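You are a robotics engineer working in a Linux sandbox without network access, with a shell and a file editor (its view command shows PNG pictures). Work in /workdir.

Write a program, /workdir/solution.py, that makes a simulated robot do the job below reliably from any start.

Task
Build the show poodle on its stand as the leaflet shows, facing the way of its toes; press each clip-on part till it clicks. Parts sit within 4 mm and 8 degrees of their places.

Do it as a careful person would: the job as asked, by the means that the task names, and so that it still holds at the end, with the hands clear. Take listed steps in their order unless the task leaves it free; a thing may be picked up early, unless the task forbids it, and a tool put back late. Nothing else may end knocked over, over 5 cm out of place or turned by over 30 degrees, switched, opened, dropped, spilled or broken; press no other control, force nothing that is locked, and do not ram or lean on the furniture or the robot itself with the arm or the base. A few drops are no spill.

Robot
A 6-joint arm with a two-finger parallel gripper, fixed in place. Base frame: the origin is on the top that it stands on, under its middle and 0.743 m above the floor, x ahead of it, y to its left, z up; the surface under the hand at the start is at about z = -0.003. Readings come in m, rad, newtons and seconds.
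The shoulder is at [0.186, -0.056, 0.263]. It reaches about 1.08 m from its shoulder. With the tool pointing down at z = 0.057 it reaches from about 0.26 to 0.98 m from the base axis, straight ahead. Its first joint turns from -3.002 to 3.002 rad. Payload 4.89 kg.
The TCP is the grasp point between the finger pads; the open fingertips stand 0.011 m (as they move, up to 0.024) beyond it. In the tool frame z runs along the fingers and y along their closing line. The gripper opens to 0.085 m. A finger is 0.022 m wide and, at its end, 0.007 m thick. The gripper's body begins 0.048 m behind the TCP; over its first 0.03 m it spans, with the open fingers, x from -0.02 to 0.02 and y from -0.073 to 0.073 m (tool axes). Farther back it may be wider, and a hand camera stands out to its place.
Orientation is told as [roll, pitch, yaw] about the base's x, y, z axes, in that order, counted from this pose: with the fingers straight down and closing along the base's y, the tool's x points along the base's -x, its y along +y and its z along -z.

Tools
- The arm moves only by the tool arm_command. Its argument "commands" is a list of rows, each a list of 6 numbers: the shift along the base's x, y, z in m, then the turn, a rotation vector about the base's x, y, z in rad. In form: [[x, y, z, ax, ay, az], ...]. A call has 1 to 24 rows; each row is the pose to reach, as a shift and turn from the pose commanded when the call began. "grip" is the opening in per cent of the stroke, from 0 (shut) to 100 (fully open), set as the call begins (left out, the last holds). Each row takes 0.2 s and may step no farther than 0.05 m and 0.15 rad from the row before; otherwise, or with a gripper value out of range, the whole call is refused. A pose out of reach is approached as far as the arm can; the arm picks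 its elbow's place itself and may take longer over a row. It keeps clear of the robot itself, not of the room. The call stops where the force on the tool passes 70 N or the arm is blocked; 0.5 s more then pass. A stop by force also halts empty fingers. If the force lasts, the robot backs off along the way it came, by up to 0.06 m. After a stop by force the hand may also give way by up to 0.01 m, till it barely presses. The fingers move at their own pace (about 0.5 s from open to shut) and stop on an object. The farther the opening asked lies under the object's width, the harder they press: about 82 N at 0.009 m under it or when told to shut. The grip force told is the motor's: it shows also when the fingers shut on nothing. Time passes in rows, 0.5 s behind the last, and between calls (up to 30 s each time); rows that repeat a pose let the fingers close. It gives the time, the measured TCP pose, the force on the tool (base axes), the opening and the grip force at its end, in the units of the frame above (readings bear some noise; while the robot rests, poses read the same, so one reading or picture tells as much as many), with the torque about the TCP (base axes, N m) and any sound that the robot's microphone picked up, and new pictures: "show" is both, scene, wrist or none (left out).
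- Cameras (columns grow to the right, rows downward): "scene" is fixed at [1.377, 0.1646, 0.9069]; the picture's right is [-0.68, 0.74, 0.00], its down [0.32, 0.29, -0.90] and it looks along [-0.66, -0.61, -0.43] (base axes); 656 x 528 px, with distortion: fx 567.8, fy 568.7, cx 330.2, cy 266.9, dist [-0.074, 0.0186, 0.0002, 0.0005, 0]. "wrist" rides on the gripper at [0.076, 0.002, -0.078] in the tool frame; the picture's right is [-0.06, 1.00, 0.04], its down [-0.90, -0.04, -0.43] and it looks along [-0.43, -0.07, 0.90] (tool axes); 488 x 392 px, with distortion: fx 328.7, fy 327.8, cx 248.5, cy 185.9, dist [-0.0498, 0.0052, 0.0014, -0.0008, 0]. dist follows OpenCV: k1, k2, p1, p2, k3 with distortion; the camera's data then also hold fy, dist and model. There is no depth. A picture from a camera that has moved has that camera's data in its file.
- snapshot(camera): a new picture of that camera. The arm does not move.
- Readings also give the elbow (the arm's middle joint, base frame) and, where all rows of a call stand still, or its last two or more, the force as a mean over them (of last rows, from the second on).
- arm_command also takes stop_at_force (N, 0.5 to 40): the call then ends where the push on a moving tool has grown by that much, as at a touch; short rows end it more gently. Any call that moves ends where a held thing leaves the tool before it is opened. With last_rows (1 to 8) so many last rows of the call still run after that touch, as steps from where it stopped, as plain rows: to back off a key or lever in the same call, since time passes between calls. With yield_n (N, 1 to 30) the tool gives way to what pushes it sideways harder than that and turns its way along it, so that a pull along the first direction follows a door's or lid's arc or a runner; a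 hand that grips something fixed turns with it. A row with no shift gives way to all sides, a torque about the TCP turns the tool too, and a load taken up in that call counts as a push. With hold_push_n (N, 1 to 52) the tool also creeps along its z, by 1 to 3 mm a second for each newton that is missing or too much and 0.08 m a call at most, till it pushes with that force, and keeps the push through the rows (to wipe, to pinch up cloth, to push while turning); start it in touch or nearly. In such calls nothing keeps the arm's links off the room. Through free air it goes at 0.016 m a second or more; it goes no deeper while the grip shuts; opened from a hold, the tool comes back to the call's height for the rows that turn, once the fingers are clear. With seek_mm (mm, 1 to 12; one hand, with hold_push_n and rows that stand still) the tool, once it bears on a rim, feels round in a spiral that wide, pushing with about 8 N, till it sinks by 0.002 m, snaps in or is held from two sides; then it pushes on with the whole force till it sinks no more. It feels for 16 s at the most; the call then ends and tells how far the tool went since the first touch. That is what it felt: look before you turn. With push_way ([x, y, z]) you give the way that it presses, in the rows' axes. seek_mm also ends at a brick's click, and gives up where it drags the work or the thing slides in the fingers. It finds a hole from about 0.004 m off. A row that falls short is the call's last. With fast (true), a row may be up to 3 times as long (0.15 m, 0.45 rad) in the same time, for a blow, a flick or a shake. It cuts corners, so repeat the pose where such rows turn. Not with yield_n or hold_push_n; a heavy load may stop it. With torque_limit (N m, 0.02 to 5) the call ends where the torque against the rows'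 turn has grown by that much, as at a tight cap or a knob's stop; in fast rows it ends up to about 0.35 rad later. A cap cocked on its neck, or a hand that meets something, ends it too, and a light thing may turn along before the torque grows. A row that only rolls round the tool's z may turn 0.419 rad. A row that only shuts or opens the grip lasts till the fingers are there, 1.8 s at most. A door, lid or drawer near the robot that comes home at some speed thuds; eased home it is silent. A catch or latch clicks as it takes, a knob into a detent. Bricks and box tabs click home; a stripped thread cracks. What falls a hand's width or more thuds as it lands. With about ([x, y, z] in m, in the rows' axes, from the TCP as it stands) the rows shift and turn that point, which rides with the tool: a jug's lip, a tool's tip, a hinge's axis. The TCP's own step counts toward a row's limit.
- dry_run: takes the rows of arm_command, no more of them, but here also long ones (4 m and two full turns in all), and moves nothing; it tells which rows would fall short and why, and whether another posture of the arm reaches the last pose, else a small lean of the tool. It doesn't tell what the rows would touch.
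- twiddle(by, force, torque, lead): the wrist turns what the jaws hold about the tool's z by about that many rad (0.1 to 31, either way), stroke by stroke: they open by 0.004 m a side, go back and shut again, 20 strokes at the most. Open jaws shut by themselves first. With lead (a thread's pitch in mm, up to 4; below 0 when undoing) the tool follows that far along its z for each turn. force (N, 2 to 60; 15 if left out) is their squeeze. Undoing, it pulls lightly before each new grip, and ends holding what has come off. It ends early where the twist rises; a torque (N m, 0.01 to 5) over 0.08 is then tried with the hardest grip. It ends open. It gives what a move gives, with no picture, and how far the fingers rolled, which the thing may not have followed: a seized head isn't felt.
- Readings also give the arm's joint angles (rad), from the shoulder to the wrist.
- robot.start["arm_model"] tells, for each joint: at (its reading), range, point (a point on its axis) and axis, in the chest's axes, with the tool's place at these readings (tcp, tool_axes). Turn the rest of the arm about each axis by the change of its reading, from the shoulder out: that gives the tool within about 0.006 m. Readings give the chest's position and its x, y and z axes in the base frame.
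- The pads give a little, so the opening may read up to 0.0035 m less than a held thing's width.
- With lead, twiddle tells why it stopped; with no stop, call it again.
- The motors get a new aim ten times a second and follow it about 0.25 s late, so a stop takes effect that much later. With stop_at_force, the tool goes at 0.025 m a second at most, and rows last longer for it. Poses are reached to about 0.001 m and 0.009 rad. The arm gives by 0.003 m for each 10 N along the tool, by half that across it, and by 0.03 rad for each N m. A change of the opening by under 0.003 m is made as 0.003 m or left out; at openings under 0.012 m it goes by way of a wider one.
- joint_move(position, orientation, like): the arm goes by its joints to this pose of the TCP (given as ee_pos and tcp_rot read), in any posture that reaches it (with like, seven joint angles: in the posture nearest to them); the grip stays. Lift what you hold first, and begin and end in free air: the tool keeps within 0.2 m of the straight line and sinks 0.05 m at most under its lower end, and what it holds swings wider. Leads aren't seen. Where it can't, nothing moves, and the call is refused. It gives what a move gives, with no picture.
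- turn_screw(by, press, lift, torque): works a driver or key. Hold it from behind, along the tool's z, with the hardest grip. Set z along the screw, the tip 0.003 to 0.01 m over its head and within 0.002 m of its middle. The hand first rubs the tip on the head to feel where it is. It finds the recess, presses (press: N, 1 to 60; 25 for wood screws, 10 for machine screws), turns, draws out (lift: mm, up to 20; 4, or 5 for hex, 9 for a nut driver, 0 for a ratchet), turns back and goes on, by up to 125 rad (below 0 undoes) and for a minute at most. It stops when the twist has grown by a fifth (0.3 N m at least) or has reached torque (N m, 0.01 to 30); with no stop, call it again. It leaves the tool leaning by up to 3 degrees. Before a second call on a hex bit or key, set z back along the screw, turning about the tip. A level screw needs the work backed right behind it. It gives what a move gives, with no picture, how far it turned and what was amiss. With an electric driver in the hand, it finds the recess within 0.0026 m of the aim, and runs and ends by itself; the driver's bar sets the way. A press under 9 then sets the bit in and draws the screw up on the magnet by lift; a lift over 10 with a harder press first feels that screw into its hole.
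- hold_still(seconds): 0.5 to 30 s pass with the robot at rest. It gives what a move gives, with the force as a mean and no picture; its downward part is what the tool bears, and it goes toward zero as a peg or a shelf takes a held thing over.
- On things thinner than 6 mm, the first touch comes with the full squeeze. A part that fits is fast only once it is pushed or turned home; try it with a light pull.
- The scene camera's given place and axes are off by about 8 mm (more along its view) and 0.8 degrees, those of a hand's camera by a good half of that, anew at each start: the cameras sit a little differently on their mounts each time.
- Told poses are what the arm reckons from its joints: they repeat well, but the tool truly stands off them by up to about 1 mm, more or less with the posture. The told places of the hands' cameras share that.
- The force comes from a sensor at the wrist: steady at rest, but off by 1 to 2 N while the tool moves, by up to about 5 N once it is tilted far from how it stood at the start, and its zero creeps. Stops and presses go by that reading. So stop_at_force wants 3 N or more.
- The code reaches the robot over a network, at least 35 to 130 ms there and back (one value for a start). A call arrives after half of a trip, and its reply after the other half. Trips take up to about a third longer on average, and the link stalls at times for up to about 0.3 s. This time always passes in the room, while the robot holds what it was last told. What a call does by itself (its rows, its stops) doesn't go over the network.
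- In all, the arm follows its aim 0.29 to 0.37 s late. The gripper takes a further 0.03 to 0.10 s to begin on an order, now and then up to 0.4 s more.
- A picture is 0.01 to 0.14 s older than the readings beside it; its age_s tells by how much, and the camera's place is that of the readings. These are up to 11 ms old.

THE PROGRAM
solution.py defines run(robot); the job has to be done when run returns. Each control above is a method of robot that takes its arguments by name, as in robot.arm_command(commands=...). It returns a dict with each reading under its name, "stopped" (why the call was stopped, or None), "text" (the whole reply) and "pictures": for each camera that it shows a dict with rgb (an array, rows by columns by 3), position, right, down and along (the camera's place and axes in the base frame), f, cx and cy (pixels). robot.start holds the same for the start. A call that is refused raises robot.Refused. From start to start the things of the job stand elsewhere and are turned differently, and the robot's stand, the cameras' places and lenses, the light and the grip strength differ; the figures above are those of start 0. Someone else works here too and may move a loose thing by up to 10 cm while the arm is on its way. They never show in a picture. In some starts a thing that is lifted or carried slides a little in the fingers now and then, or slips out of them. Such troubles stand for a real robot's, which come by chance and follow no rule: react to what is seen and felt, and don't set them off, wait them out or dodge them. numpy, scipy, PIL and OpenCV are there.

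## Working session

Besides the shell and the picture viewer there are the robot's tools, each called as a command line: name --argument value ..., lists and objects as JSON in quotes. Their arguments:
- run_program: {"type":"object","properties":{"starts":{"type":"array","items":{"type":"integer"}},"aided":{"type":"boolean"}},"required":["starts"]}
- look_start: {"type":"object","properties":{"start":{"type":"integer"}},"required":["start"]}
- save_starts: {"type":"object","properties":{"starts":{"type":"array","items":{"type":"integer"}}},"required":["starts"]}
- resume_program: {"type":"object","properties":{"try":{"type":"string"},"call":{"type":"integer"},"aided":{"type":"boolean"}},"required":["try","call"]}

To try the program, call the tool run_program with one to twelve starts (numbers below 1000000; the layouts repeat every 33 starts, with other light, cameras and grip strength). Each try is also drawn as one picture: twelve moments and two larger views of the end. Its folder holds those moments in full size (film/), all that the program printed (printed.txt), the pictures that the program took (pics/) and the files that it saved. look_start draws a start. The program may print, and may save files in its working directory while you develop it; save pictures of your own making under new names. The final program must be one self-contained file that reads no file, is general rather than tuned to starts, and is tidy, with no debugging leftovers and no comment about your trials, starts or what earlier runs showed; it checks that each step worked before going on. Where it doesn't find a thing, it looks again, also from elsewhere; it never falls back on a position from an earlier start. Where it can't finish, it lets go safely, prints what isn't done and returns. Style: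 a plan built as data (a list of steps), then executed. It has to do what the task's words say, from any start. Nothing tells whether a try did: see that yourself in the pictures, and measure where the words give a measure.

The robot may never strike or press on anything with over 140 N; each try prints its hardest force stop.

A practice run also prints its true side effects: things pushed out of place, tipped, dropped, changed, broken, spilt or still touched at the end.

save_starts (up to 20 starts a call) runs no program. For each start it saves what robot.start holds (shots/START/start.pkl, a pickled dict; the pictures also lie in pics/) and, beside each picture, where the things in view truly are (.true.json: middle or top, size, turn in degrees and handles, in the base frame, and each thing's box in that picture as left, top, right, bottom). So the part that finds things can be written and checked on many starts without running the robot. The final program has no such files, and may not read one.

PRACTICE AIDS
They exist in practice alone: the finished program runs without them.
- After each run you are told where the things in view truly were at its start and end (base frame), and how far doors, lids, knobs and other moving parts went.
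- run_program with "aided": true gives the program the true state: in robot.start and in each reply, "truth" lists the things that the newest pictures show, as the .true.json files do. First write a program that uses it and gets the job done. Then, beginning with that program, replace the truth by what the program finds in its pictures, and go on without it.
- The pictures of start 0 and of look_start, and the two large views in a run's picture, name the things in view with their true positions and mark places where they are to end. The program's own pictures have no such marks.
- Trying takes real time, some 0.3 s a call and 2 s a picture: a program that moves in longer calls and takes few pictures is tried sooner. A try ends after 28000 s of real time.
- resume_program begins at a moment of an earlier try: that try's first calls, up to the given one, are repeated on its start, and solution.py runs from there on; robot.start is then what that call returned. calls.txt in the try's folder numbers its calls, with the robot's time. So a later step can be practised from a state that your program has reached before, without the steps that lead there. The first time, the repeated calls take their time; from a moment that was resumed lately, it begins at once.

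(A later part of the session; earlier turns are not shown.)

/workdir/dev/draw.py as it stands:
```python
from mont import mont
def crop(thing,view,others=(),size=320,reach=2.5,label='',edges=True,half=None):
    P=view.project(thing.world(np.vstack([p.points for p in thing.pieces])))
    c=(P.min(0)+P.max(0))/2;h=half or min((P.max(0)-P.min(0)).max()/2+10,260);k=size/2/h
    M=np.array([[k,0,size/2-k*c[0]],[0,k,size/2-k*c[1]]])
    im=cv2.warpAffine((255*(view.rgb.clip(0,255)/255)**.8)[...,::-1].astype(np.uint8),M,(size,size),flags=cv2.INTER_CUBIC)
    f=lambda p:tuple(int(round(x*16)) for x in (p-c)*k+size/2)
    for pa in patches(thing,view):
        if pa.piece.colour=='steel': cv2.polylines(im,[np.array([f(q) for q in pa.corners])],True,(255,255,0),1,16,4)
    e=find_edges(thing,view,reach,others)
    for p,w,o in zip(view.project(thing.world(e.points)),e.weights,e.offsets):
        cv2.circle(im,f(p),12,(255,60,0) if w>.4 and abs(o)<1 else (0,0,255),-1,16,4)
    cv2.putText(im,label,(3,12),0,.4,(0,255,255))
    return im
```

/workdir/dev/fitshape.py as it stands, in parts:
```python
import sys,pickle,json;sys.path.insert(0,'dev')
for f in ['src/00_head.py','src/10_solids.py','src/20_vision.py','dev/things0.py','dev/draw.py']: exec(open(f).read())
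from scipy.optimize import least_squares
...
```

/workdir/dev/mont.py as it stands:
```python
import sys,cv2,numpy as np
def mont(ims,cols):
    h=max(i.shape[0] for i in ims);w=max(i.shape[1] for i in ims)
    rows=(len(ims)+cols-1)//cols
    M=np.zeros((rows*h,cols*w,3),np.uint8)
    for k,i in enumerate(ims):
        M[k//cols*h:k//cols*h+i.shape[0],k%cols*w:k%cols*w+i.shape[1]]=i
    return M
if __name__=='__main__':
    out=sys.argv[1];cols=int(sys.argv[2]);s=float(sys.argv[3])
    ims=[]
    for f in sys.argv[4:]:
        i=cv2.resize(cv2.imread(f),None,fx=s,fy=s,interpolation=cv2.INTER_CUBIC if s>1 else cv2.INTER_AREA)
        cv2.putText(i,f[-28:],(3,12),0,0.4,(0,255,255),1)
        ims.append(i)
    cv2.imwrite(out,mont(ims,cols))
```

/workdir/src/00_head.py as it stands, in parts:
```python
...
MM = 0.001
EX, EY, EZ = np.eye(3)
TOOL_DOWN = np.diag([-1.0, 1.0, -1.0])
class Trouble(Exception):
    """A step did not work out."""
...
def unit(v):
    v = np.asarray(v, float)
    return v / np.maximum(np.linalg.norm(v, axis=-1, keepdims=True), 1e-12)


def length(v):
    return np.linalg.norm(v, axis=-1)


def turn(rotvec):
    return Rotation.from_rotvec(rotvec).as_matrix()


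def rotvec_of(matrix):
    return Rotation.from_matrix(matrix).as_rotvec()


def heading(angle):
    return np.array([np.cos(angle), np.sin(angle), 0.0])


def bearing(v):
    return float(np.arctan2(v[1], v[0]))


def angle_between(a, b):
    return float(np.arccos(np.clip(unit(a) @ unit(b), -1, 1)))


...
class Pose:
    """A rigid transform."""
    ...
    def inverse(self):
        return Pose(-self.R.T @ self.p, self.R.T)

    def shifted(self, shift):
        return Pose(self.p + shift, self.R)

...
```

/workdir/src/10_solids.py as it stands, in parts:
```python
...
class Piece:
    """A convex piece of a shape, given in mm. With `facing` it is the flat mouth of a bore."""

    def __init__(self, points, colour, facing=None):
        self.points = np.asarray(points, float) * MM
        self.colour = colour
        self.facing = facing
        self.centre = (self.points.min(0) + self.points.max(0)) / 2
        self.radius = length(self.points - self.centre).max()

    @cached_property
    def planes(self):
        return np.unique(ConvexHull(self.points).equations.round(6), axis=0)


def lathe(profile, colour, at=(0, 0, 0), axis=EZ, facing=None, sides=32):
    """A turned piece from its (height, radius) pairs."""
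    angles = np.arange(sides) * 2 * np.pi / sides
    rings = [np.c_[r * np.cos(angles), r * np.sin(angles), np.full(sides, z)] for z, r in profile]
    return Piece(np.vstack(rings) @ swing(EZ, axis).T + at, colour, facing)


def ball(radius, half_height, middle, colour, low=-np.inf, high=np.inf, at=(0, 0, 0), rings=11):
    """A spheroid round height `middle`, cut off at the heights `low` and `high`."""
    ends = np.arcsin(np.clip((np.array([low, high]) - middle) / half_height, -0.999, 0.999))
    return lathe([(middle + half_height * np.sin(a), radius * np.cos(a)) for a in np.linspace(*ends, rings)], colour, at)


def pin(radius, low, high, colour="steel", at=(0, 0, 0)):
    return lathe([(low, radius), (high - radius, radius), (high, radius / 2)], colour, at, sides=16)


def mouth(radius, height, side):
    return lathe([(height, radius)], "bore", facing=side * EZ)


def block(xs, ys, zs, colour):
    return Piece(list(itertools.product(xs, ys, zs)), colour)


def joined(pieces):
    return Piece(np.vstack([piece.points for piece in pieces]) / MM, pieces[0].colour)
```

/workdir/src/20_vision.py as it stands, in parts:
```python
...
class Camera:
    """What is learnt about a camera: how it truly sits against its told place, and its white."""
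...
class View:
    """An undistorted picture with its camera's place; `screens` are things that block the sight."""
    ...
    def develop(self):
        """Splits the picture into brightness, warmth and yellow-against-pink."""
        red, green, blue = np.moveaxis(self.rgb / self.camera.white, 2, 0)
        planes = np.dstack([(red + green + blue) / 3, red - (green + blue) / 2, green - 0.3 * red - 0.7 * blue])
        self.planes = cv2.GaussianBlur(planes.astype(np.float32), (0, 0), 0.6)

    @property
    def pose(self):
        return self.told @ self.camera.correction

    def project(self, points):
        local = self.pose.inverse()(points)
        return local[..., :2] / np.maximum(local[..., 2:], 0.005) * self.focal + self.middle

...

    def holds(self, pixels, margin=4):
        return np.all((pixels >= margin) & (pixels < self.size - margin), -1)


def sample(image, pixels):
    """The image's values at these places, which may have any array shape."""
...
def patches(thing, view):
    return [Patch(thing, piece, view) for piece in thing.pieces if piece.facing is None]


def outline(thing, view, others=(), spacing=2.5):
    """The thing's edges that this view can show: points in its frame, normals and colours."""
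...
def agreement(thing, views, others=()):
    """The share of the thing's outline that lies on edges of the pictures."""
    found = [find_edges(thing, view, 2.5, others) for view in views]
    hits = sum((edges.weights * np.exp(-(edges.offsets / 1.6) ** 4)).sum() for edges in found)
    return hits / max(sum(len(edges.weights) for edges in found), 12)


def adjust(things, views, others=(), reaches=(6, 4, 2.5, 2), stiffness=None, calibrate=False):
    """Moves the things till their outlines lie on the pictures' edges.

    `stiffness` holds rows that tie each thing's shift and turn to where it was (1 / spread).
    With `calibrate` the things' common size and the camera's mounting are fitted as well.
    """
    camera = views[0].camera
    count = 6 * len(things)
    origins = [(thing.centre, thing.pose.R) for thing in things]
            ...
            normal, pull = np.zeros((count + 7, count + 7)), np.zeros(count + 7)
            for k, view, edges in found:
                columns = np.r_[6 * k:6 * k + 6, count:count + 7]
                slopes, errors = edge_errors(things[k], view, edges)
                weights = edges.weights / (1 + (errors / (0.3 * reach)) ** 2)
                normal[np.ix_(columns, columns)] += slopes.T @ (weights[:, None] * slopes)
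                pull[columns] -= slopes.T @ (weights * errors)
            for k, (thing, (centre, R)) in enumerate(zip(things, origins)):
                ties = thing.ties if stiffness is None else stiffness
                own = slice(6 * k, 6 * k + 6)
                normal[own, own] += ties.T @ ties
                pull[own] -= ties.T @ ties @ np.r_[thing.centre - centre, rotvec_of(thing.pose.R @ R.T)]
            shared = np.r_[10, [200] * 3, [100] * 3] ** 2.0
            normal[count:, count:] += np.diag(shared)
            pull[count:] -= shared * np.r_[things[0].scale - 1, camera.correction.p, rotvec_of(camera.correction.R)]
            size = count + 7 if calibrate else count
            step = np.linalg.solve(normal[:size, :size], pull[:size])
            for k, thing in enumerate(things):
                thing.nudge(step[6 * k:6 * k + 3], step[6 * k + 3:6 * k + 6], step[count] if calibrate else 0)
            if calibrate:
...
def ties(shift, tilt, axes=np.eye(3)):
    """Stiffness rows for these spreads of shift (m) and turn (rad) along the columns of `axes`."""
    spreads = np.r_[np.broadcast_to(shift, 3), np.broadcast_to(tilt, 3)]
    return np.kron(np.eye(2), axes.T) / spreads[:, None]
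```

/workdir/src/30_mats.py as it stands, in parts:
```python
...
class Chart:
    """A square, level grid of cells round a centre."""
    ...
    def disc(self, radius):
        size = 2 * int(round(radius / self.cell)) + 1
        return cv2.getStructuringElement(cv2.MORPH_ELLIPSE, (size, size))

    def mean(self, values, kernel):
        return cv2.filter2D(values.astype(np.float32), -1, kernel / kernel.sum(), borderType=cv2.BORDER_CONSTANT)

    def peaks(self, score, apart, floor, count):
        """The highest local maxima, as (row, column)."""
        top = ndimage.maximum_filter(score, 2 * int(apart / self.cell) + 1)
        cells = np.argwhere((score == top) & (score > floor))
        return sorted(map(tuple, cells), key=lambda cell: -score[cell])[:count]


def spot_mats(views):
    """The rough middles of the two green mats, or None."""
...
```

View /tmp/a.png

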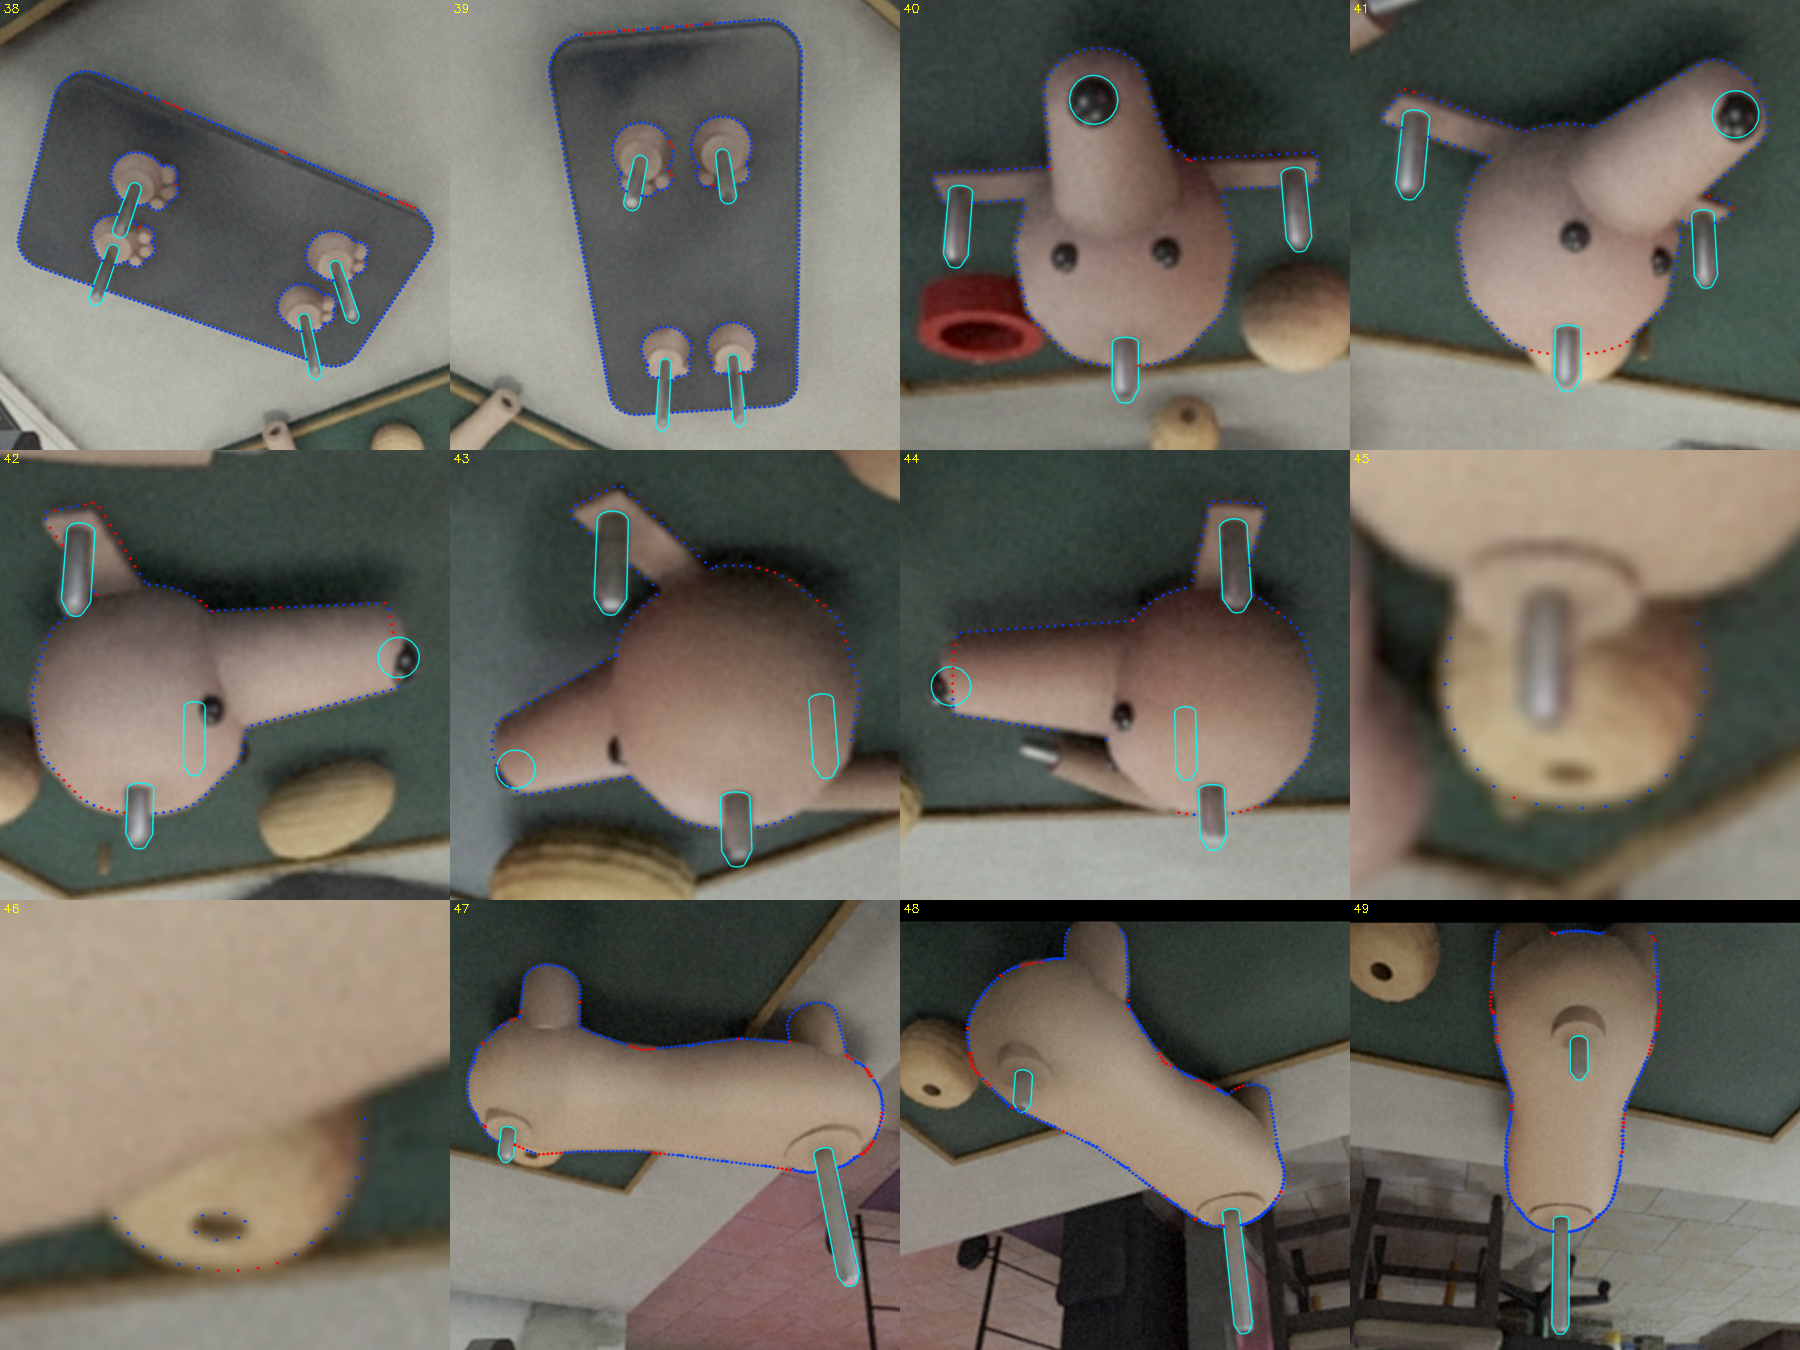

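```bash
cd /workdir; cat > src/15_parts.py <<'E'
class Kind:
    """A sort of part: upright, its axis is z and its underside lies at z = 0.

    grip: height (mm) at which it is taken; leans: angles (degrees) of its axis in its ways of
    resting; jaws: closing directions (degrees), where it is not round; clips: whether it clicks.
    """

    def __init__(self, name, pieces, grip=0, leans=(0,), jaws=None, clips=False, reversible=False):
        self.name, self.pieces, self.grip = name, pieces, grip * MM
        self.leans, self.jaws, self.clips, self.reversible = leans, jaws, clips, reversible
        self.colour = pieces[0].colour
        self.points = np.vstack([piece.points for piece in pieces])
        self.centre = (self.points.min(0) + self.points.max(0)) / 2
        self.radius = length(self.points - self.centre).max()

    @cached_property
    def cloud(self):
        """Points all over the surface, a few mm apart."""
        points = []
        for piece in self.pieces:
            if piece.facing is None:
                for a, b, c in piece.points[ConvexHull(piece.points).simplices]:
                    shares = np.linspace(0, 1, int(max(length(b - a), length(c - a), length(c - b)) / (2 * MM)) + 2)
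                    u, v = (grid.reshape(-1, 1) for grid in np.meshgrid(shares, shares))
                    points.append(a + u * (b - a) + u * v * (c - b))
        points = np.vstack(points)
        return points[np.unique((points / (3 * MM)).round(), axis=0, return_index=True)[1]]


def stand_pieces():
    pieces = [joined([lathe([(3.2, 15), (15, 15)], "plate", (x, y, 0)) for x in (-89.6, 89.6) for y in (-39.7, 39.7)])]
    for x, y in FEET:
        pieces += [lathe([(15, 12), (19.6, 13.8), (30, 9.8), (32.5, 9)], "pink", (x, y, 0)), pin(3, 32.5, 82, at=(x, y, 0))]
        pieces += [ball(5.35, 5.35, 19.3, "pink", at=(x + ahead, y + aside, 0), rings=7)
                   for ahead, aside in ((15.6, 0), (12.8, 7), (12.8, -7))]
    return pieces


def body_pieces():
    sections = [(-83.5, 7, 6, 38), (-80, 15, 13, 37.5), (-72, 24, 19.5, 36.5), (-58, 27.5, 22.5, 36), (-40, 26, 21, 37.2),
                (-20, 22.5, 18.4, 39), (0, 24.2, 21.4, 36.5), (20, 27, 24.6, 34.3), (40, 28.6, 25, 34.6),
                (58, 28.5, 25, 35), (72, 24.3, 22, 36), (80, 17.6, 16.5, 36.4), (85.3, 9.5, 7, 37)]
    angles = np.arange(32) * np.pi / 16
    rings = [np.c_[np.full(32, x), wide * np.cos(angles), z + high * np.sin(angles)] for x, wide, high, z in sections]
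    return ([Piece(np.vstack(rings[a:b + 1]), "pink") for a, b in ((6, 12), (5, 6), (4, 5), (0, 4))]
            + [lathe([(0, 10.8), (30, 10.8)], "pink", (x, y, 0)) for x, y in FEET]
            + [lathe([(45, 16), (57.5, 16)], "pink", (58, 0, 0)), pin(4, 57.5, 115.5, at=(58, 0, 0)),
               lathe([(45, 8.7), (57.5, 8.7)], "pink", (-68, 0, 0)), pin(2.6, 57.5, 70.5, at=(-68, 0, 0))])


def head_pieces():
    return [lathe([(0, 14.4), (8.7, 21), (20, 23), (32, 20.2), (39.8, 13.2)], "pink"),
            lathe([(10, 13.4), (52.2, 8.55)], "pink", (0, 0, 15.4), EX), block((-5, 5), (-41, 41), (0, 2.6), "pink"),
            pin(2.6, 39.8, 52), pin(2.6, 2.6, 20.6, at=(0, 36, 0)), pin(2.6, 2.6, 20.6, at=(0, -36, 0)),
            ball(4, 4, 18.4, "steel", at=(53.2, 0, 0), rings=7)]


def leg_pieces(thigh):
    return [lathe(thigh, "pink"), lathe([(0, 8.6), thigh[0]], "pink"), pin(3.6, 62, 74.4, "pink"), mouth(3.4, 0, -1)]


def ring_pieces(outside, bore, height):
    return [outside, mouth(bore, height, 1), mouth(bore, 0, -1)]


FEET = ((-55, 18), (-55, -18), (55, 18), (55, -18))
STAND = Kind("stand", stand_pieces(), jaws=())
CUFF = Kind("ankle cuff", ring_pieces(ball(16.9, 18.3, 14, "yellow", 0, 28), 3.3, 28), 14, (0, 90), reversible=True)
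HIND_LEG = Kind("hind leg", leg_pieces([(27.2, 8.6), (43.5, 15.25), (54.2, 16.6), (62.2, 13.9)]), 50, (0, 82), clips=True)
FORELEG = Kind("foreleg", leg_pieces([(26.4, 8.6), (58.2, 11), (62.1, 10.6)]), 50, (0, 88), clips=True)
BODY = Kind("body", body_pieces(), 36, jaws=(90, -90), clips=True)
NECK = Kind("neck", ring_pieces(lathe([(0, 11), (42, 11)], "pink"), 4.35, 42), 25, (0, 90), reversible=True)
MANE = Kind("mane ring", ring_pieces(ball(29.15, 16.75, 11, "yellow", 0, 22), 11.5, 22), 11, reversible=True)
COLLAR = Kind("collar", ring_pieces(lathe([(0, 16.55), (11, 16.55)], "red"), 11.5, 11), 7, (0, 90), reversible=True)
HEAD = Kind("head", head_pieces(), 20, jaws=(63, -63, 117, -117), clips=True)
EAR = Kind("ear", [ball(12.1, 21.9, 16.4, "yellow", 0), mouth(3, 0, -1)], 17, (0, 88), clips=True)
TOPKNOT = Kind("topknot", [ball(21.4, 16.1, 12, "yellow", 0), mouth(3, 0, -1)], 12, (0, 180), clips=True)
TAIL = Kind("tail", [lathe([(0, 7.05), (19.7, 6.6), (36, 5.1)], "pink"), pin(2.6, 36, 47), mouth(3, 0, -1)], 20, (0, 91),
            clips=True)
POMPOM = Kind("pompom", [ball(15, 15, 12.5, "yellow", 0), mouth(3, 0, -1)], 12.5, (0, 90, 135, 180), clips=True)


class Thing:
    """A part of some kind, at a pose and in the kit's size."""

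    def __init__(self, kind, pose, scale=1.0):
        self.kind, self.pose, self.scale = kind, pose, scale
        self.pieces = kind.pieces

    def at(self, pose):
        return Thing(self.kind, pose, self.scale)

    def world(self, points):
        return self.pose(np.asarray(points) * self.scale)

    def local(self, points):
        return self.pose.inverse()(points) / self.scale

    @property
    def centre(self):
        return self.world(self.kind.centre)

    @property
    def axis(self):
        return self.pose.R[:, 2]

    @property
    def cloud(self):
        return self.world(self.kind.cloud)

    def nudge(self, shift, rotvec=(0, 0, 0), growth=0.0):
        centre, R = self.centre + shift, turn(rotvec) @ self.pose.R
        self.scale += growth
        self.pose = Pose(centre - R @ self.kind.centre * self.scale, R)

    def shows_in(self, view):
        return bool(view.holds(view.project(self.world(self.kind.points[::8]))).any())

    def overlaps(self, other, eye):
        a, b = self.centre - eye, other.centre - eye
        return angle_between(a, b) < 1.2 * (self.kind.radius / length(a) + other.kind.radius / length(b))

    def contains(self, points, margin=0.0):
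        local = self.local(points)
        inside = np.zeros(len(local), bool)
        for piece in self.pieces:
            near = length(local - piece.centre) < piece.radius + margin
            if piece.facing is None and near.any():
                inside[near] |= (local[near] @ piece.planes[:, :3].T + piece.planes[:, 3]).max(1) < margin
        return inside


E
python3 - <<'E'
s=open('src/20_vision.py').read()
s=s.replace("def adjust(things, views, others=(), reaches=(6, 4, 2.5, 2), stiffness=None, calibrate=False):","def adjust(things, views, stiffness, others=(), reaches=(6, 4, 2.5, 2), calibrate=False):")
s=s.replace("                ties = thing.ties if stiffness is None else stiffness\n","").replace("+= ties.T @ ties","+= stiffness.T @ stiffness").replace("-= ties.T @ ties @","-= stiffness.T @ stiffness @")
s=s.replace('''(0, 0), 0.6)
''','''(0, 0), 0.6)
        self.warm = np.clip((self.planes[..., 1] / (self.planes[..., 0] + 10) - 0.05) / 0.06, 0, 1)
''')
s=s.replace('''    def holds(self, pixels, margin=4):''','''    @cached_property
    def clear(self):
        """1 where no screen covers the picture."""
        mask = np.ones(self.rgb.shape[:2], np.uint8)
        for screen in self.screens:
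            for patch in patches(screen, self):
                cv2.fillConvexPoly(mask, patch.corners.clip(-3e4, 3e4).astype(np.int32), 0)
        return mask

    def sees(self, pixels):
        return self.holds(pixels) & (sample(self.clear, pixels) > 0)

    def holds(self, pixels, margin=4):''')
s+='''LOOSE = ties(0.01, 0.3)
LEVEL = ties(0.01, (1e-5, 1e-5, 0.3))


'''
open('src/20_vision.py','w').write(s)
E
cat > src/32_find.py <<'E'
def seen_values(views, points, image_of):
    """For each view, its image's values at these points; NaN where it does not see them."""
    pixels = [view.project(points) for view in views]
    return np.array([np.where(view.sees(at), sample(image_of(view), at), np.nan) for view, at in zip(views, pixels)])


def ranked(values, share):
    """The value that this share of the seeing views lie under; 0 where fewer than two see."""
    count = np.isfinite(values).sum(0)
    rank = (share * count).astype(int).clip(0, len(values) - 1)
    return np.where(count >= 2, np.take_along_axis(np.sort(values, 0), rank[None], 0)[0], 0)


def solidity(views, points):
    """How surely each point lies within something of the parts' warm colours."""
    return ranked(seen_values(views, points, lambda view: view.warm), 0.22)


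def balance_white(views, middles):
    """Takes the bench round the mats as the camera's white."""
    ring = np.array([middle + reach * heading(angle) for middle in middles for reach in (0.2, 0.23)
                     for angle in np.arange(0, 6.28, 0.05)])
    colours = np.vstack([sample(view.rgb, view.project(ring))[view.sees(view.project(ring))] for view in views]) + 1
    colours = colours[colours.sum(1) > np.percentile(colours.sum(1), 35)]
    views[0].camera.white = np.median(colours / colours.mean(1, keepdims=True), axis=0)
    for view in views:
        view.develop()


class Mat:
    """A felt mat with a raised rim."""

    FELT, RIM, RIM_WIDTH = 8 * MM, 12 * MM, 5 * MM

    def __init__(self, views, middle, bench):
        chart = Chart(middle, 0.28, 1.5 * MM)
        cold = seen_values(views, chart.points(bench + self.RIM), lambda view: -view.planes[..., 1] / (view.planes[..., 0] + 10))
        felt = cv2.morphologyEx((ranked(cold, 0.5) > 0.075).astype(np.uint8), cv2.MORPH_OPEN, chart.disc(4 * MM))
        labels, count = ndimage.label(felt)
        sizes = ndimage.sum(length(chart.xy - middle[:2]) < 0.15, labels, np.arange(1, count + 1))
        if not count or sizes.max() * chart.cell ** 2 < 0.015:
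            raise Trouble("a mat is not where it seemed to be")
        centre, sides, angle = cv2.minAreaRect(chart.xy[labels == 1 + sizes.argmax()].astype(np.float32))
        self.pose = Pose([*centre, bench], turn(EZ * np.radians(angle)))
        self.half = np.array(sides) / 2

    def beyond(self, points):
        """How far the points lie outside the felt."""
        return (np.abs(self.pose.inverse()(points)[..., :2]) - self.half).max(-1)

    @cached_property
    def rim(self):
        points = Chart(self.pose.p, 0.25, 2 * MM).points(self.pose.p[2] + self.RIM)
        points = points[np.abs(self.beyond(points) - self.RIM_WIDTH / 2) <= self.RIM_WIDTH / 2]
        return np.vstack([points, points[::2] - 5 * MM * EZ])


def find_leaflet(views, bench):
    """The leaflet's frame (x along its foot, y up its face, z out of it) and the box of its print."""
    sift, points = cv2.SIFT_create(contrastThreshold=0.02), []
    marks = [sift.detectAndCompute(cv2.normalize(view.planes[..., 0], None, 0, 255, cv2.NORM_MINMAX, cv2.CV_8U), view.clear)
             for view in views]
    for (one, (keys, codes)), (two, (other_keys, other_codes)) in itertools.combinations(zip(views, marks), 2):
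        base = two.pose.p - one.pose.p
        if not 0.06 < length(base) < 0.35 or min(len(keys), len(other_keys)) < 10:
            continue
        for best, second in cv2.BFMatcher().knnMatch(codes, other_codes, k=2):
            if best.distance < 0.75 * second.distance:
                rays = np.c_[one.rays(keys[best.queryIdx].pt), -two.rays(other_keys[best.trainIdx].pt)]
                depths = np.linalg.lstsq(rays, base, rcond=None)[0]
                if length(rays @ depths - base) < 4 * MM and 0.1 < depths.min() and depths.max() < 0.8:
                    points.append(one.pose.p + depths[0] * rays[:, 0])
    points = np.array([point for point in points if 0.015 < point[2] - bench < 0.4])
    random, members = np.random.default_rng(0), []
    for _ in range(600 if len(points) > 30 else 0):
        a, b, c = points[random.choice(len(points), 3, replace=False)]
        normal = unit(np.cross(b - a, c - a))
        close = points[(np.abs((points - a) @ normal) < 4 * MM) & (points[:, 2] > bench + 0.04)]
        if 0.1 < abs(normal[2]) < 0.8 and len(close) > len(members):
            members = close
    if len(members) < 30:
        raise Trouble("the leaflet was not found")
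    middle = members.mean(0)
    normal = np.linalg.svd(members - middle, full_matrices=False)[2][2]
    normal *= np.sign(normal[2])
    along = unit(np.cross(EZ, normal))
    up = np.cross(normal, along)
    frame = Pose(middle - up * (middle[2] - bench) / up[2], np.c_[along, up, normal])
    spread = np.sort(frame.inverse()(members)[:, :2], 0)
    return frame, spread[2], spread[-3]


def rest_poses(kind, scale):
    """The kind's ways of lying on the level z = 0, each as a list of things turned about z."""
    for lean in kind.leans:
        count = 1 if kind.jaws is None and lean % 180 == 0 else 24 if kind.radius < 0.06 else 48
        things = []
        for yaw in np.arange(count) * 2 * np.pi / count:
            thing = Thing(kind, Pose(R=turn(yaw * EZ) @ turn(np.radians(lean) * EX)), scale)
            thing.nudge(-np.r_[thing.centre[:2], thing.world(kind.points)[:, 2].min()])
            things.append(thing)
        yield things


def footprint(thing, chart):
    """A filter that answers to the thing's coloured outline, seen from above."""
    half = int((thing.kind.radius * thing.scale + 0.01) / chart.cell)
    mask = np.zeros((2 * half + 1,) * 2, np.uint8)
    for piece in thing.pieces:
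        if piece.colour not in ("steel", "plate"):
            corners = cv2.convexHull(((thing.world(piece.points)[:, :2] / chart.cell + half) * 16).astype(np.int32))
            cv2.fillConvexPoly(mask, corners, int(piece.colour != "bore" or piece.radius < 6 * MM), shift=4)
    around = cv2.dilate(mask, chart.disc(7 * MM)) - cv2.dilate(mask, chart.disc(2 * MM))
    return (mask / mask.sum() - 0.7 * around / around.sum()).astype(np.float32)


def colour_match(thing, views, others):
    """How well the colours just inside the outline suit the thing (0 to 1)."""
    colours = []
    for view in views:
        points, normals, names = outline(thing, view, others)
        chosen = (names != "bore") & (names != "plate")
        colours.append(sample(view.planes, view.project(thing.world(points[chosen])) - 2 * normals[chosen]))
    light, warm, yellow = np.vstack(colours).T
    if len(light) < 12:
        return 0.0
    warmth, hue = warm / (light + 10), np.median(yellow) / max(np.median(warm), 1)
    ramp = {"pink": (0.45, 0.2), "yellow": (0.05, 0.27), "red": (0.0, -0.2), "plate": (0.45, 0.2)}[thing.kind.colour]
    suits = np.clip((hue - ramp[0]) / (ramp[1] - ramp[0]), 0, 1)
    return np.mean(warmth > 0.05) * (0.6 + 0.4 * suits)


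def likeness(thing, views, others=()):
    views = [view for view in views if thing.shows_in(view)]
    return agreement(thing, views, others) * colour_match(thing, views, others) if views else 0.0


def best_views(views, point, count=4):
    seeing = [view for view in views if view.sees(view.project(point[None]))[0]]
    return sorted(seeing, key=lambda view: length(view.pose.p - point))[:count]


def candidates(kind, scale, views, chart, floor, others=(), tries=5):
    """Fitted guesses of where things of this kind lie on the chart, as (likeness, thing)."""
    found = []
    for things in rest_poses(kind, scale):
        main = next(piece for piece in kind.pieces if piece.colour != "plate")
        solid = solidity(views, chart.points(floor + things[0].world(main.centre)[2])).astype(np.float32)
        scores = np.array([cv2.filter2D(solid, -1, footprint(thing, chart), borderType=cv2.BORDER_CONSTANT) for thing in things])
        for cell in chart.peaks(scores.max(0), 0.008, 0.4, tries):
            best = scores[(slice(None), *cell)].argmax()
            for index in {best, (best + len(things) // 2) % len(things)}:
                thing = things[index].at(things[index].pose.shifted(chart.points(floor)[cell]))
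                near = best_views(views, thing.centre)
                if len(near) >= 2:
                    reach = max(6 * MM * near[0].focal[0] / length(near[0].pose.p - thing.centre), 4)
                    adjust([thing], near, ties(4 * MM, 0.1), others, (reach, 0.7 * reach, 2.5, 2))
                    found.append((likeness(thing, near, others), thing))
    return sorted(found, key=lambda pair: -pair[0])


def clash(a, b):
    """Whether two things claim the same room."""
    if length(a.centre - b.centre) > a.kind.radius + b.kind.radius:
        return False
    return max(a.contains(b.cloud, 1 * MM).mean(), b.contains(a.cloud, 1 * MM).mean()) > 0.15


E
cat > src/42_hand.py <<'E'
STROKE = 0.085


def tip_reach(gap):
    """How far the fingertips stand beyond the TCP at this opening."""
    return np.sqrt(0.0567 ** 2 - (gap / 2 - 0.0055) ** 2) - 0.032


def hand_boxes(gap):
    """The hand as boxes (low and high corner, tool frame) on the side y >= 0; the pad comes first."""
    y, tip = gap / 2 / MM, tip_reach(gap) / MM
    return MM * np.array([
        [(-11, y, tip - 14), (11, y + 8, tip)],
        [(-11, y, tip - 38), (11, y + 14, tip - 14)],
        [(-19, y - 2, tip - 55), (19, y + 29, tip - 36)],
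        [(-20, 0, -95), (20, 70, tip - 55)],
        [(-52, 0, -145), (40, 40, -82)],
        [(30, 0, -135), (100, 28, -76)]])


def fingers(tool, gap):
    """The fingers as a thing that blocks the hand camera's sight."""
    boxes = hand_boxes(gap)[:3] / MM + [[-1], [1]]
    return Thing(Kind("fingers", [block(*(box * [1, side, 1]).T, "steel") for box in boxes for side in (1, -1)]), tool)


E
cat > dev/load.py <<'E'
import sys,pickle,json,glob,time,os;sys.path.insert(0,'/workdir/dev')
for f in sorted(glob.glob('/workdir/src/*.py')): exec(compile(open(f).read(),f,'exec'))
exec(open('/workdir/dev/draw.py').read())
np.set_printoptions(precision=2,suppress=True,linewidth=170)
E
cat > dev/t_find.py <<'E'
exec(open('dev/load.py').read())
ims=[]
for d in sys.argv[1:]:
    L=pickle.load(open(d+'/log.pkl','rb'));cam=Camera();truth=L[0][3];t0=time.time()
    def mk(l):
        tool=Pose(l[2]['ee_pos'],Rotation.from_euler('xyz',l[2]['tcp_rot']).as_matrix()@TOOL_DOWN)
        return View(l[1],cam,[fingers(tool,l[2]['finger_gap'])])
    V=[mk(l) for l in L if l[0] in('leaf','mat')];S=[mk(l) for l in L if l[0]=='stand']
    m=spot_mats(V);balance_white(V+S,m)
    ch=Chart((m[0]+m[1])/2,.25,.002)
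    c=candidates(STAND,1,V,ch,-.005);st=c[0][1]
    print(d,'white',cam.white,[round(x[0],2) for x in c])
    st.pose=Pose(st.pose.p,turn(EZ*bearing(st.pose.R[:,0])))
    adjust([st],S,LEVEL,(),(16,12,8,5,3),True)
    o=st.at(st.pose@Pose(R=turn(EZ*np.pi)));ag=[agreement(x,S) for x in(st,o)];st=(st,o)[np.argmax(ag)]
    adjust([st],S+best_views(V,st.centre),LEVEL,(),(4,2.5,2),True)
    print(' toes',np.array(ag),'scale %.4f true %.4f'%(st.scale,truth[0]['size'][0]/.21),(st.pose.p-np.r_[truth[0]['centre'][:2],truth[0]['foot_top_z'][0]])*1e3,np.degrees(bearing(st.pose.R[:,0]))-truth[0]['yaw'],cam.correction.p*1e3,np.degrees(rotvec_of(cam.correction.R)))
    b=st.pose.p[2];M=[Mat(V,x,b) for x in m];fr,lo,hi=find_leaflet(V,b)
    print(' mats',[x.half*2e3 for x in M],'leaf',lo*1e3,hi*1e3,(hi-lo)*1e3,fr.R[:,2],time.time()-t0)
    C=[]
    for x in M:
        ch=Chart(x.pose.p,.33,.002);fl=b+.008*np.any([y.beyond(ch.points(b))<.005 for y in M],0)
        for k in(CUFF,HIND_LEG,FORELEG,BODY,NECK,MANE,COLLAR,HEAD,EAR,TOPKNOT,TAIL,POMPOM): C+=candidates(k,st.scale,V,ch,fl,[st])
    need={CUFF:4,HIND_LEG:2,FORELEG:2,EAR:2};T=[st];out=[]
    for sc,t in sorted(C,key=lambda p:-p[0]):
        if sc>.4 and not any(clash(t,o) for o in T):
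            if sum(o.kind is t.kind for o in T)>=need.get(t.kind,1): out.append(f'EXTRA {t.kind.name} {sc:.2f}');continue
            T.append(t);tr=min(truth,key=lambda u:length(t.centre-u['centre']));e=length(t.centre-tr['centre'])*1e3
            alt=max([(s2,t2.kind.name) for s2,t2 in C if clash(t,t2) and (t2.kind is not t.kind or (t2.axis@t.axis<.7 and not t.kind.reversible))],default=(0,''))
            out.append(f'{t.kind.name} {sc:.2f}({alt[1][:4]} {alt[0]:.2f}) tilt {np.degrees(angle_between(t.axis,EZ)):.0f}'+(f'/{tr["tilt"]} e{e:.1f}'+('' if t.kind.name in tr['name'] else ' WRONG') if e<20 else ''))
            if t.kind is POMPOM: ims+=[crop(t,v,T,200) for v in best_views(V+S,t.centre,3)]
    print(' ',len(T)-1,'; '.join(out),time.time()-t0)
cv2.imwrite('/tmp/a.png',mont(ims,9))
E
export OMP_NUM_THREADS=1; python3 dev/t_find.py runs/006_start0 runs/007_start{2,4}
```

```text
runs/006_start0 white [1.03 1.02 0.95] [np.float64(0.38), np.float64(0.32)]
 toes [0.91 0.68] scale 0.9344 true 0.9333 [-0.17 -0.47 -0.57] 0.39560689939837346 [-1.26 -0.92 -1.15] [-0.11  0.51 -0.24]
 mats [array([227.93, 246.03]), array([226.62, 245.01])] leaf [-199.04   46.95] [203.04 299.81] [402.09 252.86] [ 0.85 -0.16  0.5 ] 2.5402653217315674
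  18 topknot 1.00(topk 0.85) tilt 3; ankle cuff 1.00(pomp 0.64) tilt 1/0 e0.1; hind leg 1.00(fore 0.67) tilt 80/82 e0.9; ankle cuff 1.00(pomp 0.63) tilt 1/0 e0.6; ear 1.00(ear 0.93) tilt 93/99 e0.9; ankle cuff 1.00(pomp 0.83) tilt 2/0 e1.2; neck 0.99(fore 0.64) tilt 0/0 e1.0; tail 0.99(tail 0.87) tilt 92; ear 0.99(ear 0.92) tilt 91/85 e0.5; mane ring 0.99(fore 0.15) tilt 1/0 e0.4; body 0.98(hind 0.41) tilt 5/4 e0.8; foreleg 0.97(hind 0.62) tilt 87/88 e0.6; foreleg 0.97(neck 0.63) tilt 92/92 e1.8; ankle cuff 0.97(pomp 0.71) tilt 84/0 e0.9; head 0.96(hind 0.49) tilt 1/0 e1.8; pompom 0.96(pomp 0.96) tilt 93; collar 0.96(ankl 0.51) tilt 1/0 e1.0; hind leg 0.95(fore 0.64) tilt 84/82 e1.2; EXTRA foreleg 0.40 24.44303321838379
runs/007_start2 white [0.98 1.06 0.96] [np.float64(0.47), np.float64(0.28), np.float64(0.21), np.float64(0.19), np.float64(0.18), np.float64(0.17), np.float64(0.13), np.float64(0.07), np.float64(0.03), np.float64(0.03)]
 toes [0.98 0.76] scale 1.0547 true 1.0524 [ 0.08 -0.15  0.03] -0.363705879192473 [-2.22 -1.65 -6.73] [-0.51 -0.03  0.34]
 mats [array([277.49, 257.09]), array([277.75, 256.82])] leaf [-213.74   47.5 ] [185.25 302.1 ] [398.99 254.61] [0.84 0.21 0.5 ] 2.7504749298095703
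  18 mane ring 1.00(fore 0.22) tilt 0/0 e1.0; ankle cuff 1.00(pomp 0.83) tilt 1/0 e1.0; ankle cuff 1.00(pomp 0.84) tilt 1/0 e1.0; ear 1.00(neck 0.22) tilt 1/0 e0.7; pompom 1.00(pomp 1.00) tilt 1; tail 1.00(tail 0.91) tilt 91; ear 1.00(ear 0.78) tilt 81/85 e1.1; ankle cuff 0.99(pomp 0.84) tilt 1/0 e1.7; collar 0.99(ankl 0.50) tilt 1/0 e1.6; foreleg 0.99(neck 0.65) tilt 87/88 e1.5; neck 0.99(tail 0.51) tilt 1/0 e1.2; foreleg 0.98(neck 0.64) tilt 88/88 e0.6; head 0.97(tail 0.59) tilt 1/0 e1.3; hind leg 0.96(fore 0.70) tilt 94/96 e0.7; ankle cuff 0.95(pomp 0.71) tilt 2/1 e1.3; hind leg 0.91(fore 0.60) tilt 82/82 e0.7; topknot 0.89(topk 0.74) tilt 5; body 0.88(hind 0.45) tilt 4/4 e1.6; EXTRA foreleg 0.60; EXTRA foreleg 0.57; EXTRA neck 0.55; EXTRA neck 0.55; EXTRA hind leg 0.52; EXTRA hind leg 0.42 24.830149173736572
runs/007_start4 white [1.07 1.03 0.9 ] [np.float64(0.39), np.float64(0.32), np.float64(0.03), np.float64(0.03), np.float64(0.02), np.float64(0.01)]
 toes [0.93 0.71] scale 1.0094 true 1.0095 [0.13 0.11 0.39] 0.003951252575305375 [-7.36 -0.88 -5.59] [-0.05  0.13  0.05]
 mats [array([244.82, 265.22]), array([264.63, 244.29])] leaf [-188.11   46.01] [210.24 302.46] [398.35 256.45] [0.84 0.23 0.5 ] 2.5835492610931396
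  18 pompom 1.00(pomp 1.00) tilt 0; ankle cuff 1.00(pomp 0.66) tilt 0/0 e1.9; ear 1.00(ear 0.95) tilt 85/85 e1.4; ankle cuff 1.00(pomp 0.64) tilt 0/0 e1.2; topknot 1.00(topk 0.83) tilt 5; ankle cuff 1.00(pomp 0.67) tilt 0/0 e1.4; hind leg 1.00(fore 0.67) tilt 80/81 e0.9; foreleg 0.99(neck 0.65) tilt 88/88 e1.8; mane ring 0.99(fore 0.24) tilt 1/0 e1.1; ear 0.99(ear 0.93) tilt 87/85 e0.9; neck 0.99(ear 0.58) tilt 1/0 e1.0; body 0.96(fore 0.36) tilt 4/4 e1.8; head 0.96(hind 0.47) tilt 1/0 e1.4; collar 0.95(ankl 0.49) tilt 3/0 e1.2; tail 0.92(tail 0.73) tilt 90; hind leg 0.90(fore 0.56) tilt 83/81 e2.6; ankle cuff 0.76(ear 0.65) tilt 90/19 e1.6; foreleg 0.60(neck 0.59) tilt 88; EXTRA foreleg 0.52; EXTRA tail 0.46; EXTRA hind leg 0.46 24.671800136566162
```

```bash
cd /workdir; export OMP_NUM_THREADS=1; cat > /tmp/t.py <<'E'
exec(open('dev/load.py').read())
ims=[]
for d in ['runs/006_start0']+sorted(glob.glob('runs/007*')):
    L=pickle.load(open(d+'/log.pkl','rb'));cam=Camera();truth=L[0][3]
    def mk(l):
        tool=Pose(l[2]['ee_pos'],Rotation.from_euler('xyz',l[2]['tcp_rot']).as_matrix()@TOOL_DOWN)
        return View(l[1],cam,[fingers(tool,l[2]['finger_gap'])])
    V=[mk(l) for l in L if l[0] in('leaf','mat')];S=[mk(l) for l in L if l[0]=='stand']
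    m=spot_mats(V);balance_white(V+S,m);t=truth[0]
    st=Thing(STAND,Pose([*t['centre'][:2],t['foot_top_z'][0]],turn(EZ*np.radians(t['yaw']))),t['size'][0]/.21)
    adjust([st],S,LEVEL,(),(16,12,8,5,3,2),True)
    b=st.pose.p[2];fr,lo,hi=find_leaflet(V,b);fr=fr@Pose([(lo[0]+hi[0])/2,0,0]);M=[Mat(V,x,b) for x in m]
    u,v=np.meshgrid(np.arange(-.25,.25,.00125),np.arange(.37,-.03,-.00125));P=fr(np.dstack([u,v,0*u]))
    im=np.dstack([ranked(seen_values(V[:3]+V[:3],P,lambda w:w.rgb[...,c]),.5) for c in(2,1,0)]).clip(0,255).astype(np.uint8)
    for x in np.arange(-.25,.25,.05):
        for z in np.arange(0,.37,.05): cv2.circle(im,(int((x+.25)/.00125),int((.37-z)/.00125)),1,(255,0,0),-1)
    F=Pose(fr.p,turn(EZ*bearing(fr.R[:,0])))
    u,v=np.meshgrid(np.arange(-.8,.8,.004),np.arange(.4,-.88,-.004));P=F(np.dstack([u,v,0*u]))
    i2=np.dstack([ranked(seen_values(V[3:]*2,P,lambda w:w.rgb[...,c]),.5) for c in(2,1,0)]).clip(0,255).astype(np.uint8)
    for x in np.arange(-.8,.8,.1):
        for z in np.arange(-.8,.4,.1): cv2.circle(i2,(int((x+.8)/.004),int((.4-z)/.004)),1,(255,0,0),-1)
    q=F.inverse()([.06,0,0]);cv2.circle(i2,(int((q[0]+.8)/.004),int((.4-q[1])/.004)),250,(0,0,255),1)
    print(d,(hi-lo)*1e3,'base',q,[F.inverse()(x.pose.p)[:2] for x in M],[np.sort(x.half*2e3/st.scale) for x in M])
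    ims+=[im,i2]
cv2.imwrite('/tmp/b.png',mont(ims[:12],4))
E
python3 /tmp/t.py
```

```text
runs/006_start0 [400.35 256.44] base [0.51 0.14 0.01] [array([ 0.31, -0.19]), array([-0.21, -0.18])] [array([242.26, 262.54]), array([241.6 , 261.21])]
runs/007_start2 [384.29 246.86] base [0.46 0.27 0.  ] [array([ 0.28, -0.15]), array([-0.28, -0.19])] [array([249.54, 266.39]), array([252.14, 268.38])]
runs/007_start25 [400.03 231.84] base [0.51 0.23 0.  ] [array([ 0.27, -0.15]), array([-0.26, -0.16])] [array([246.88, 268.83]), array([250.35, 267.67])]
runs/007_start28 [406.05 221.21] base [ 0.35  0.24 -0.  ] [array([ 0.21, -0.17]), array([-0.3 , -0.21])] [array([246.52, 267.04]), array([246.71, 267.  ])]
runs/007_start4 [399.15 251.68] base [0.45 0.24 0.  ] [array([ 0.26, -0.17]), array([-0.27, -0.15])] [array([245.24, 269.2 ]), array([247.09, 266.75])]
runs/007_start7 [399.09 251.63] base [0.48 0.21 0.01] [array([ 0.22, -0.18]), array([-0.32, -0.17])] [array([244.11, 263.41]), array([242.96, 262.16])]
runs/007_start9 [406.18 249.05] base [0.41 0.3  0.02] [array([ 0.28, -0.13]), array([-0.25, -0.16])] [array([239.99, 264.34]), array([241.34, 255.06])]
```

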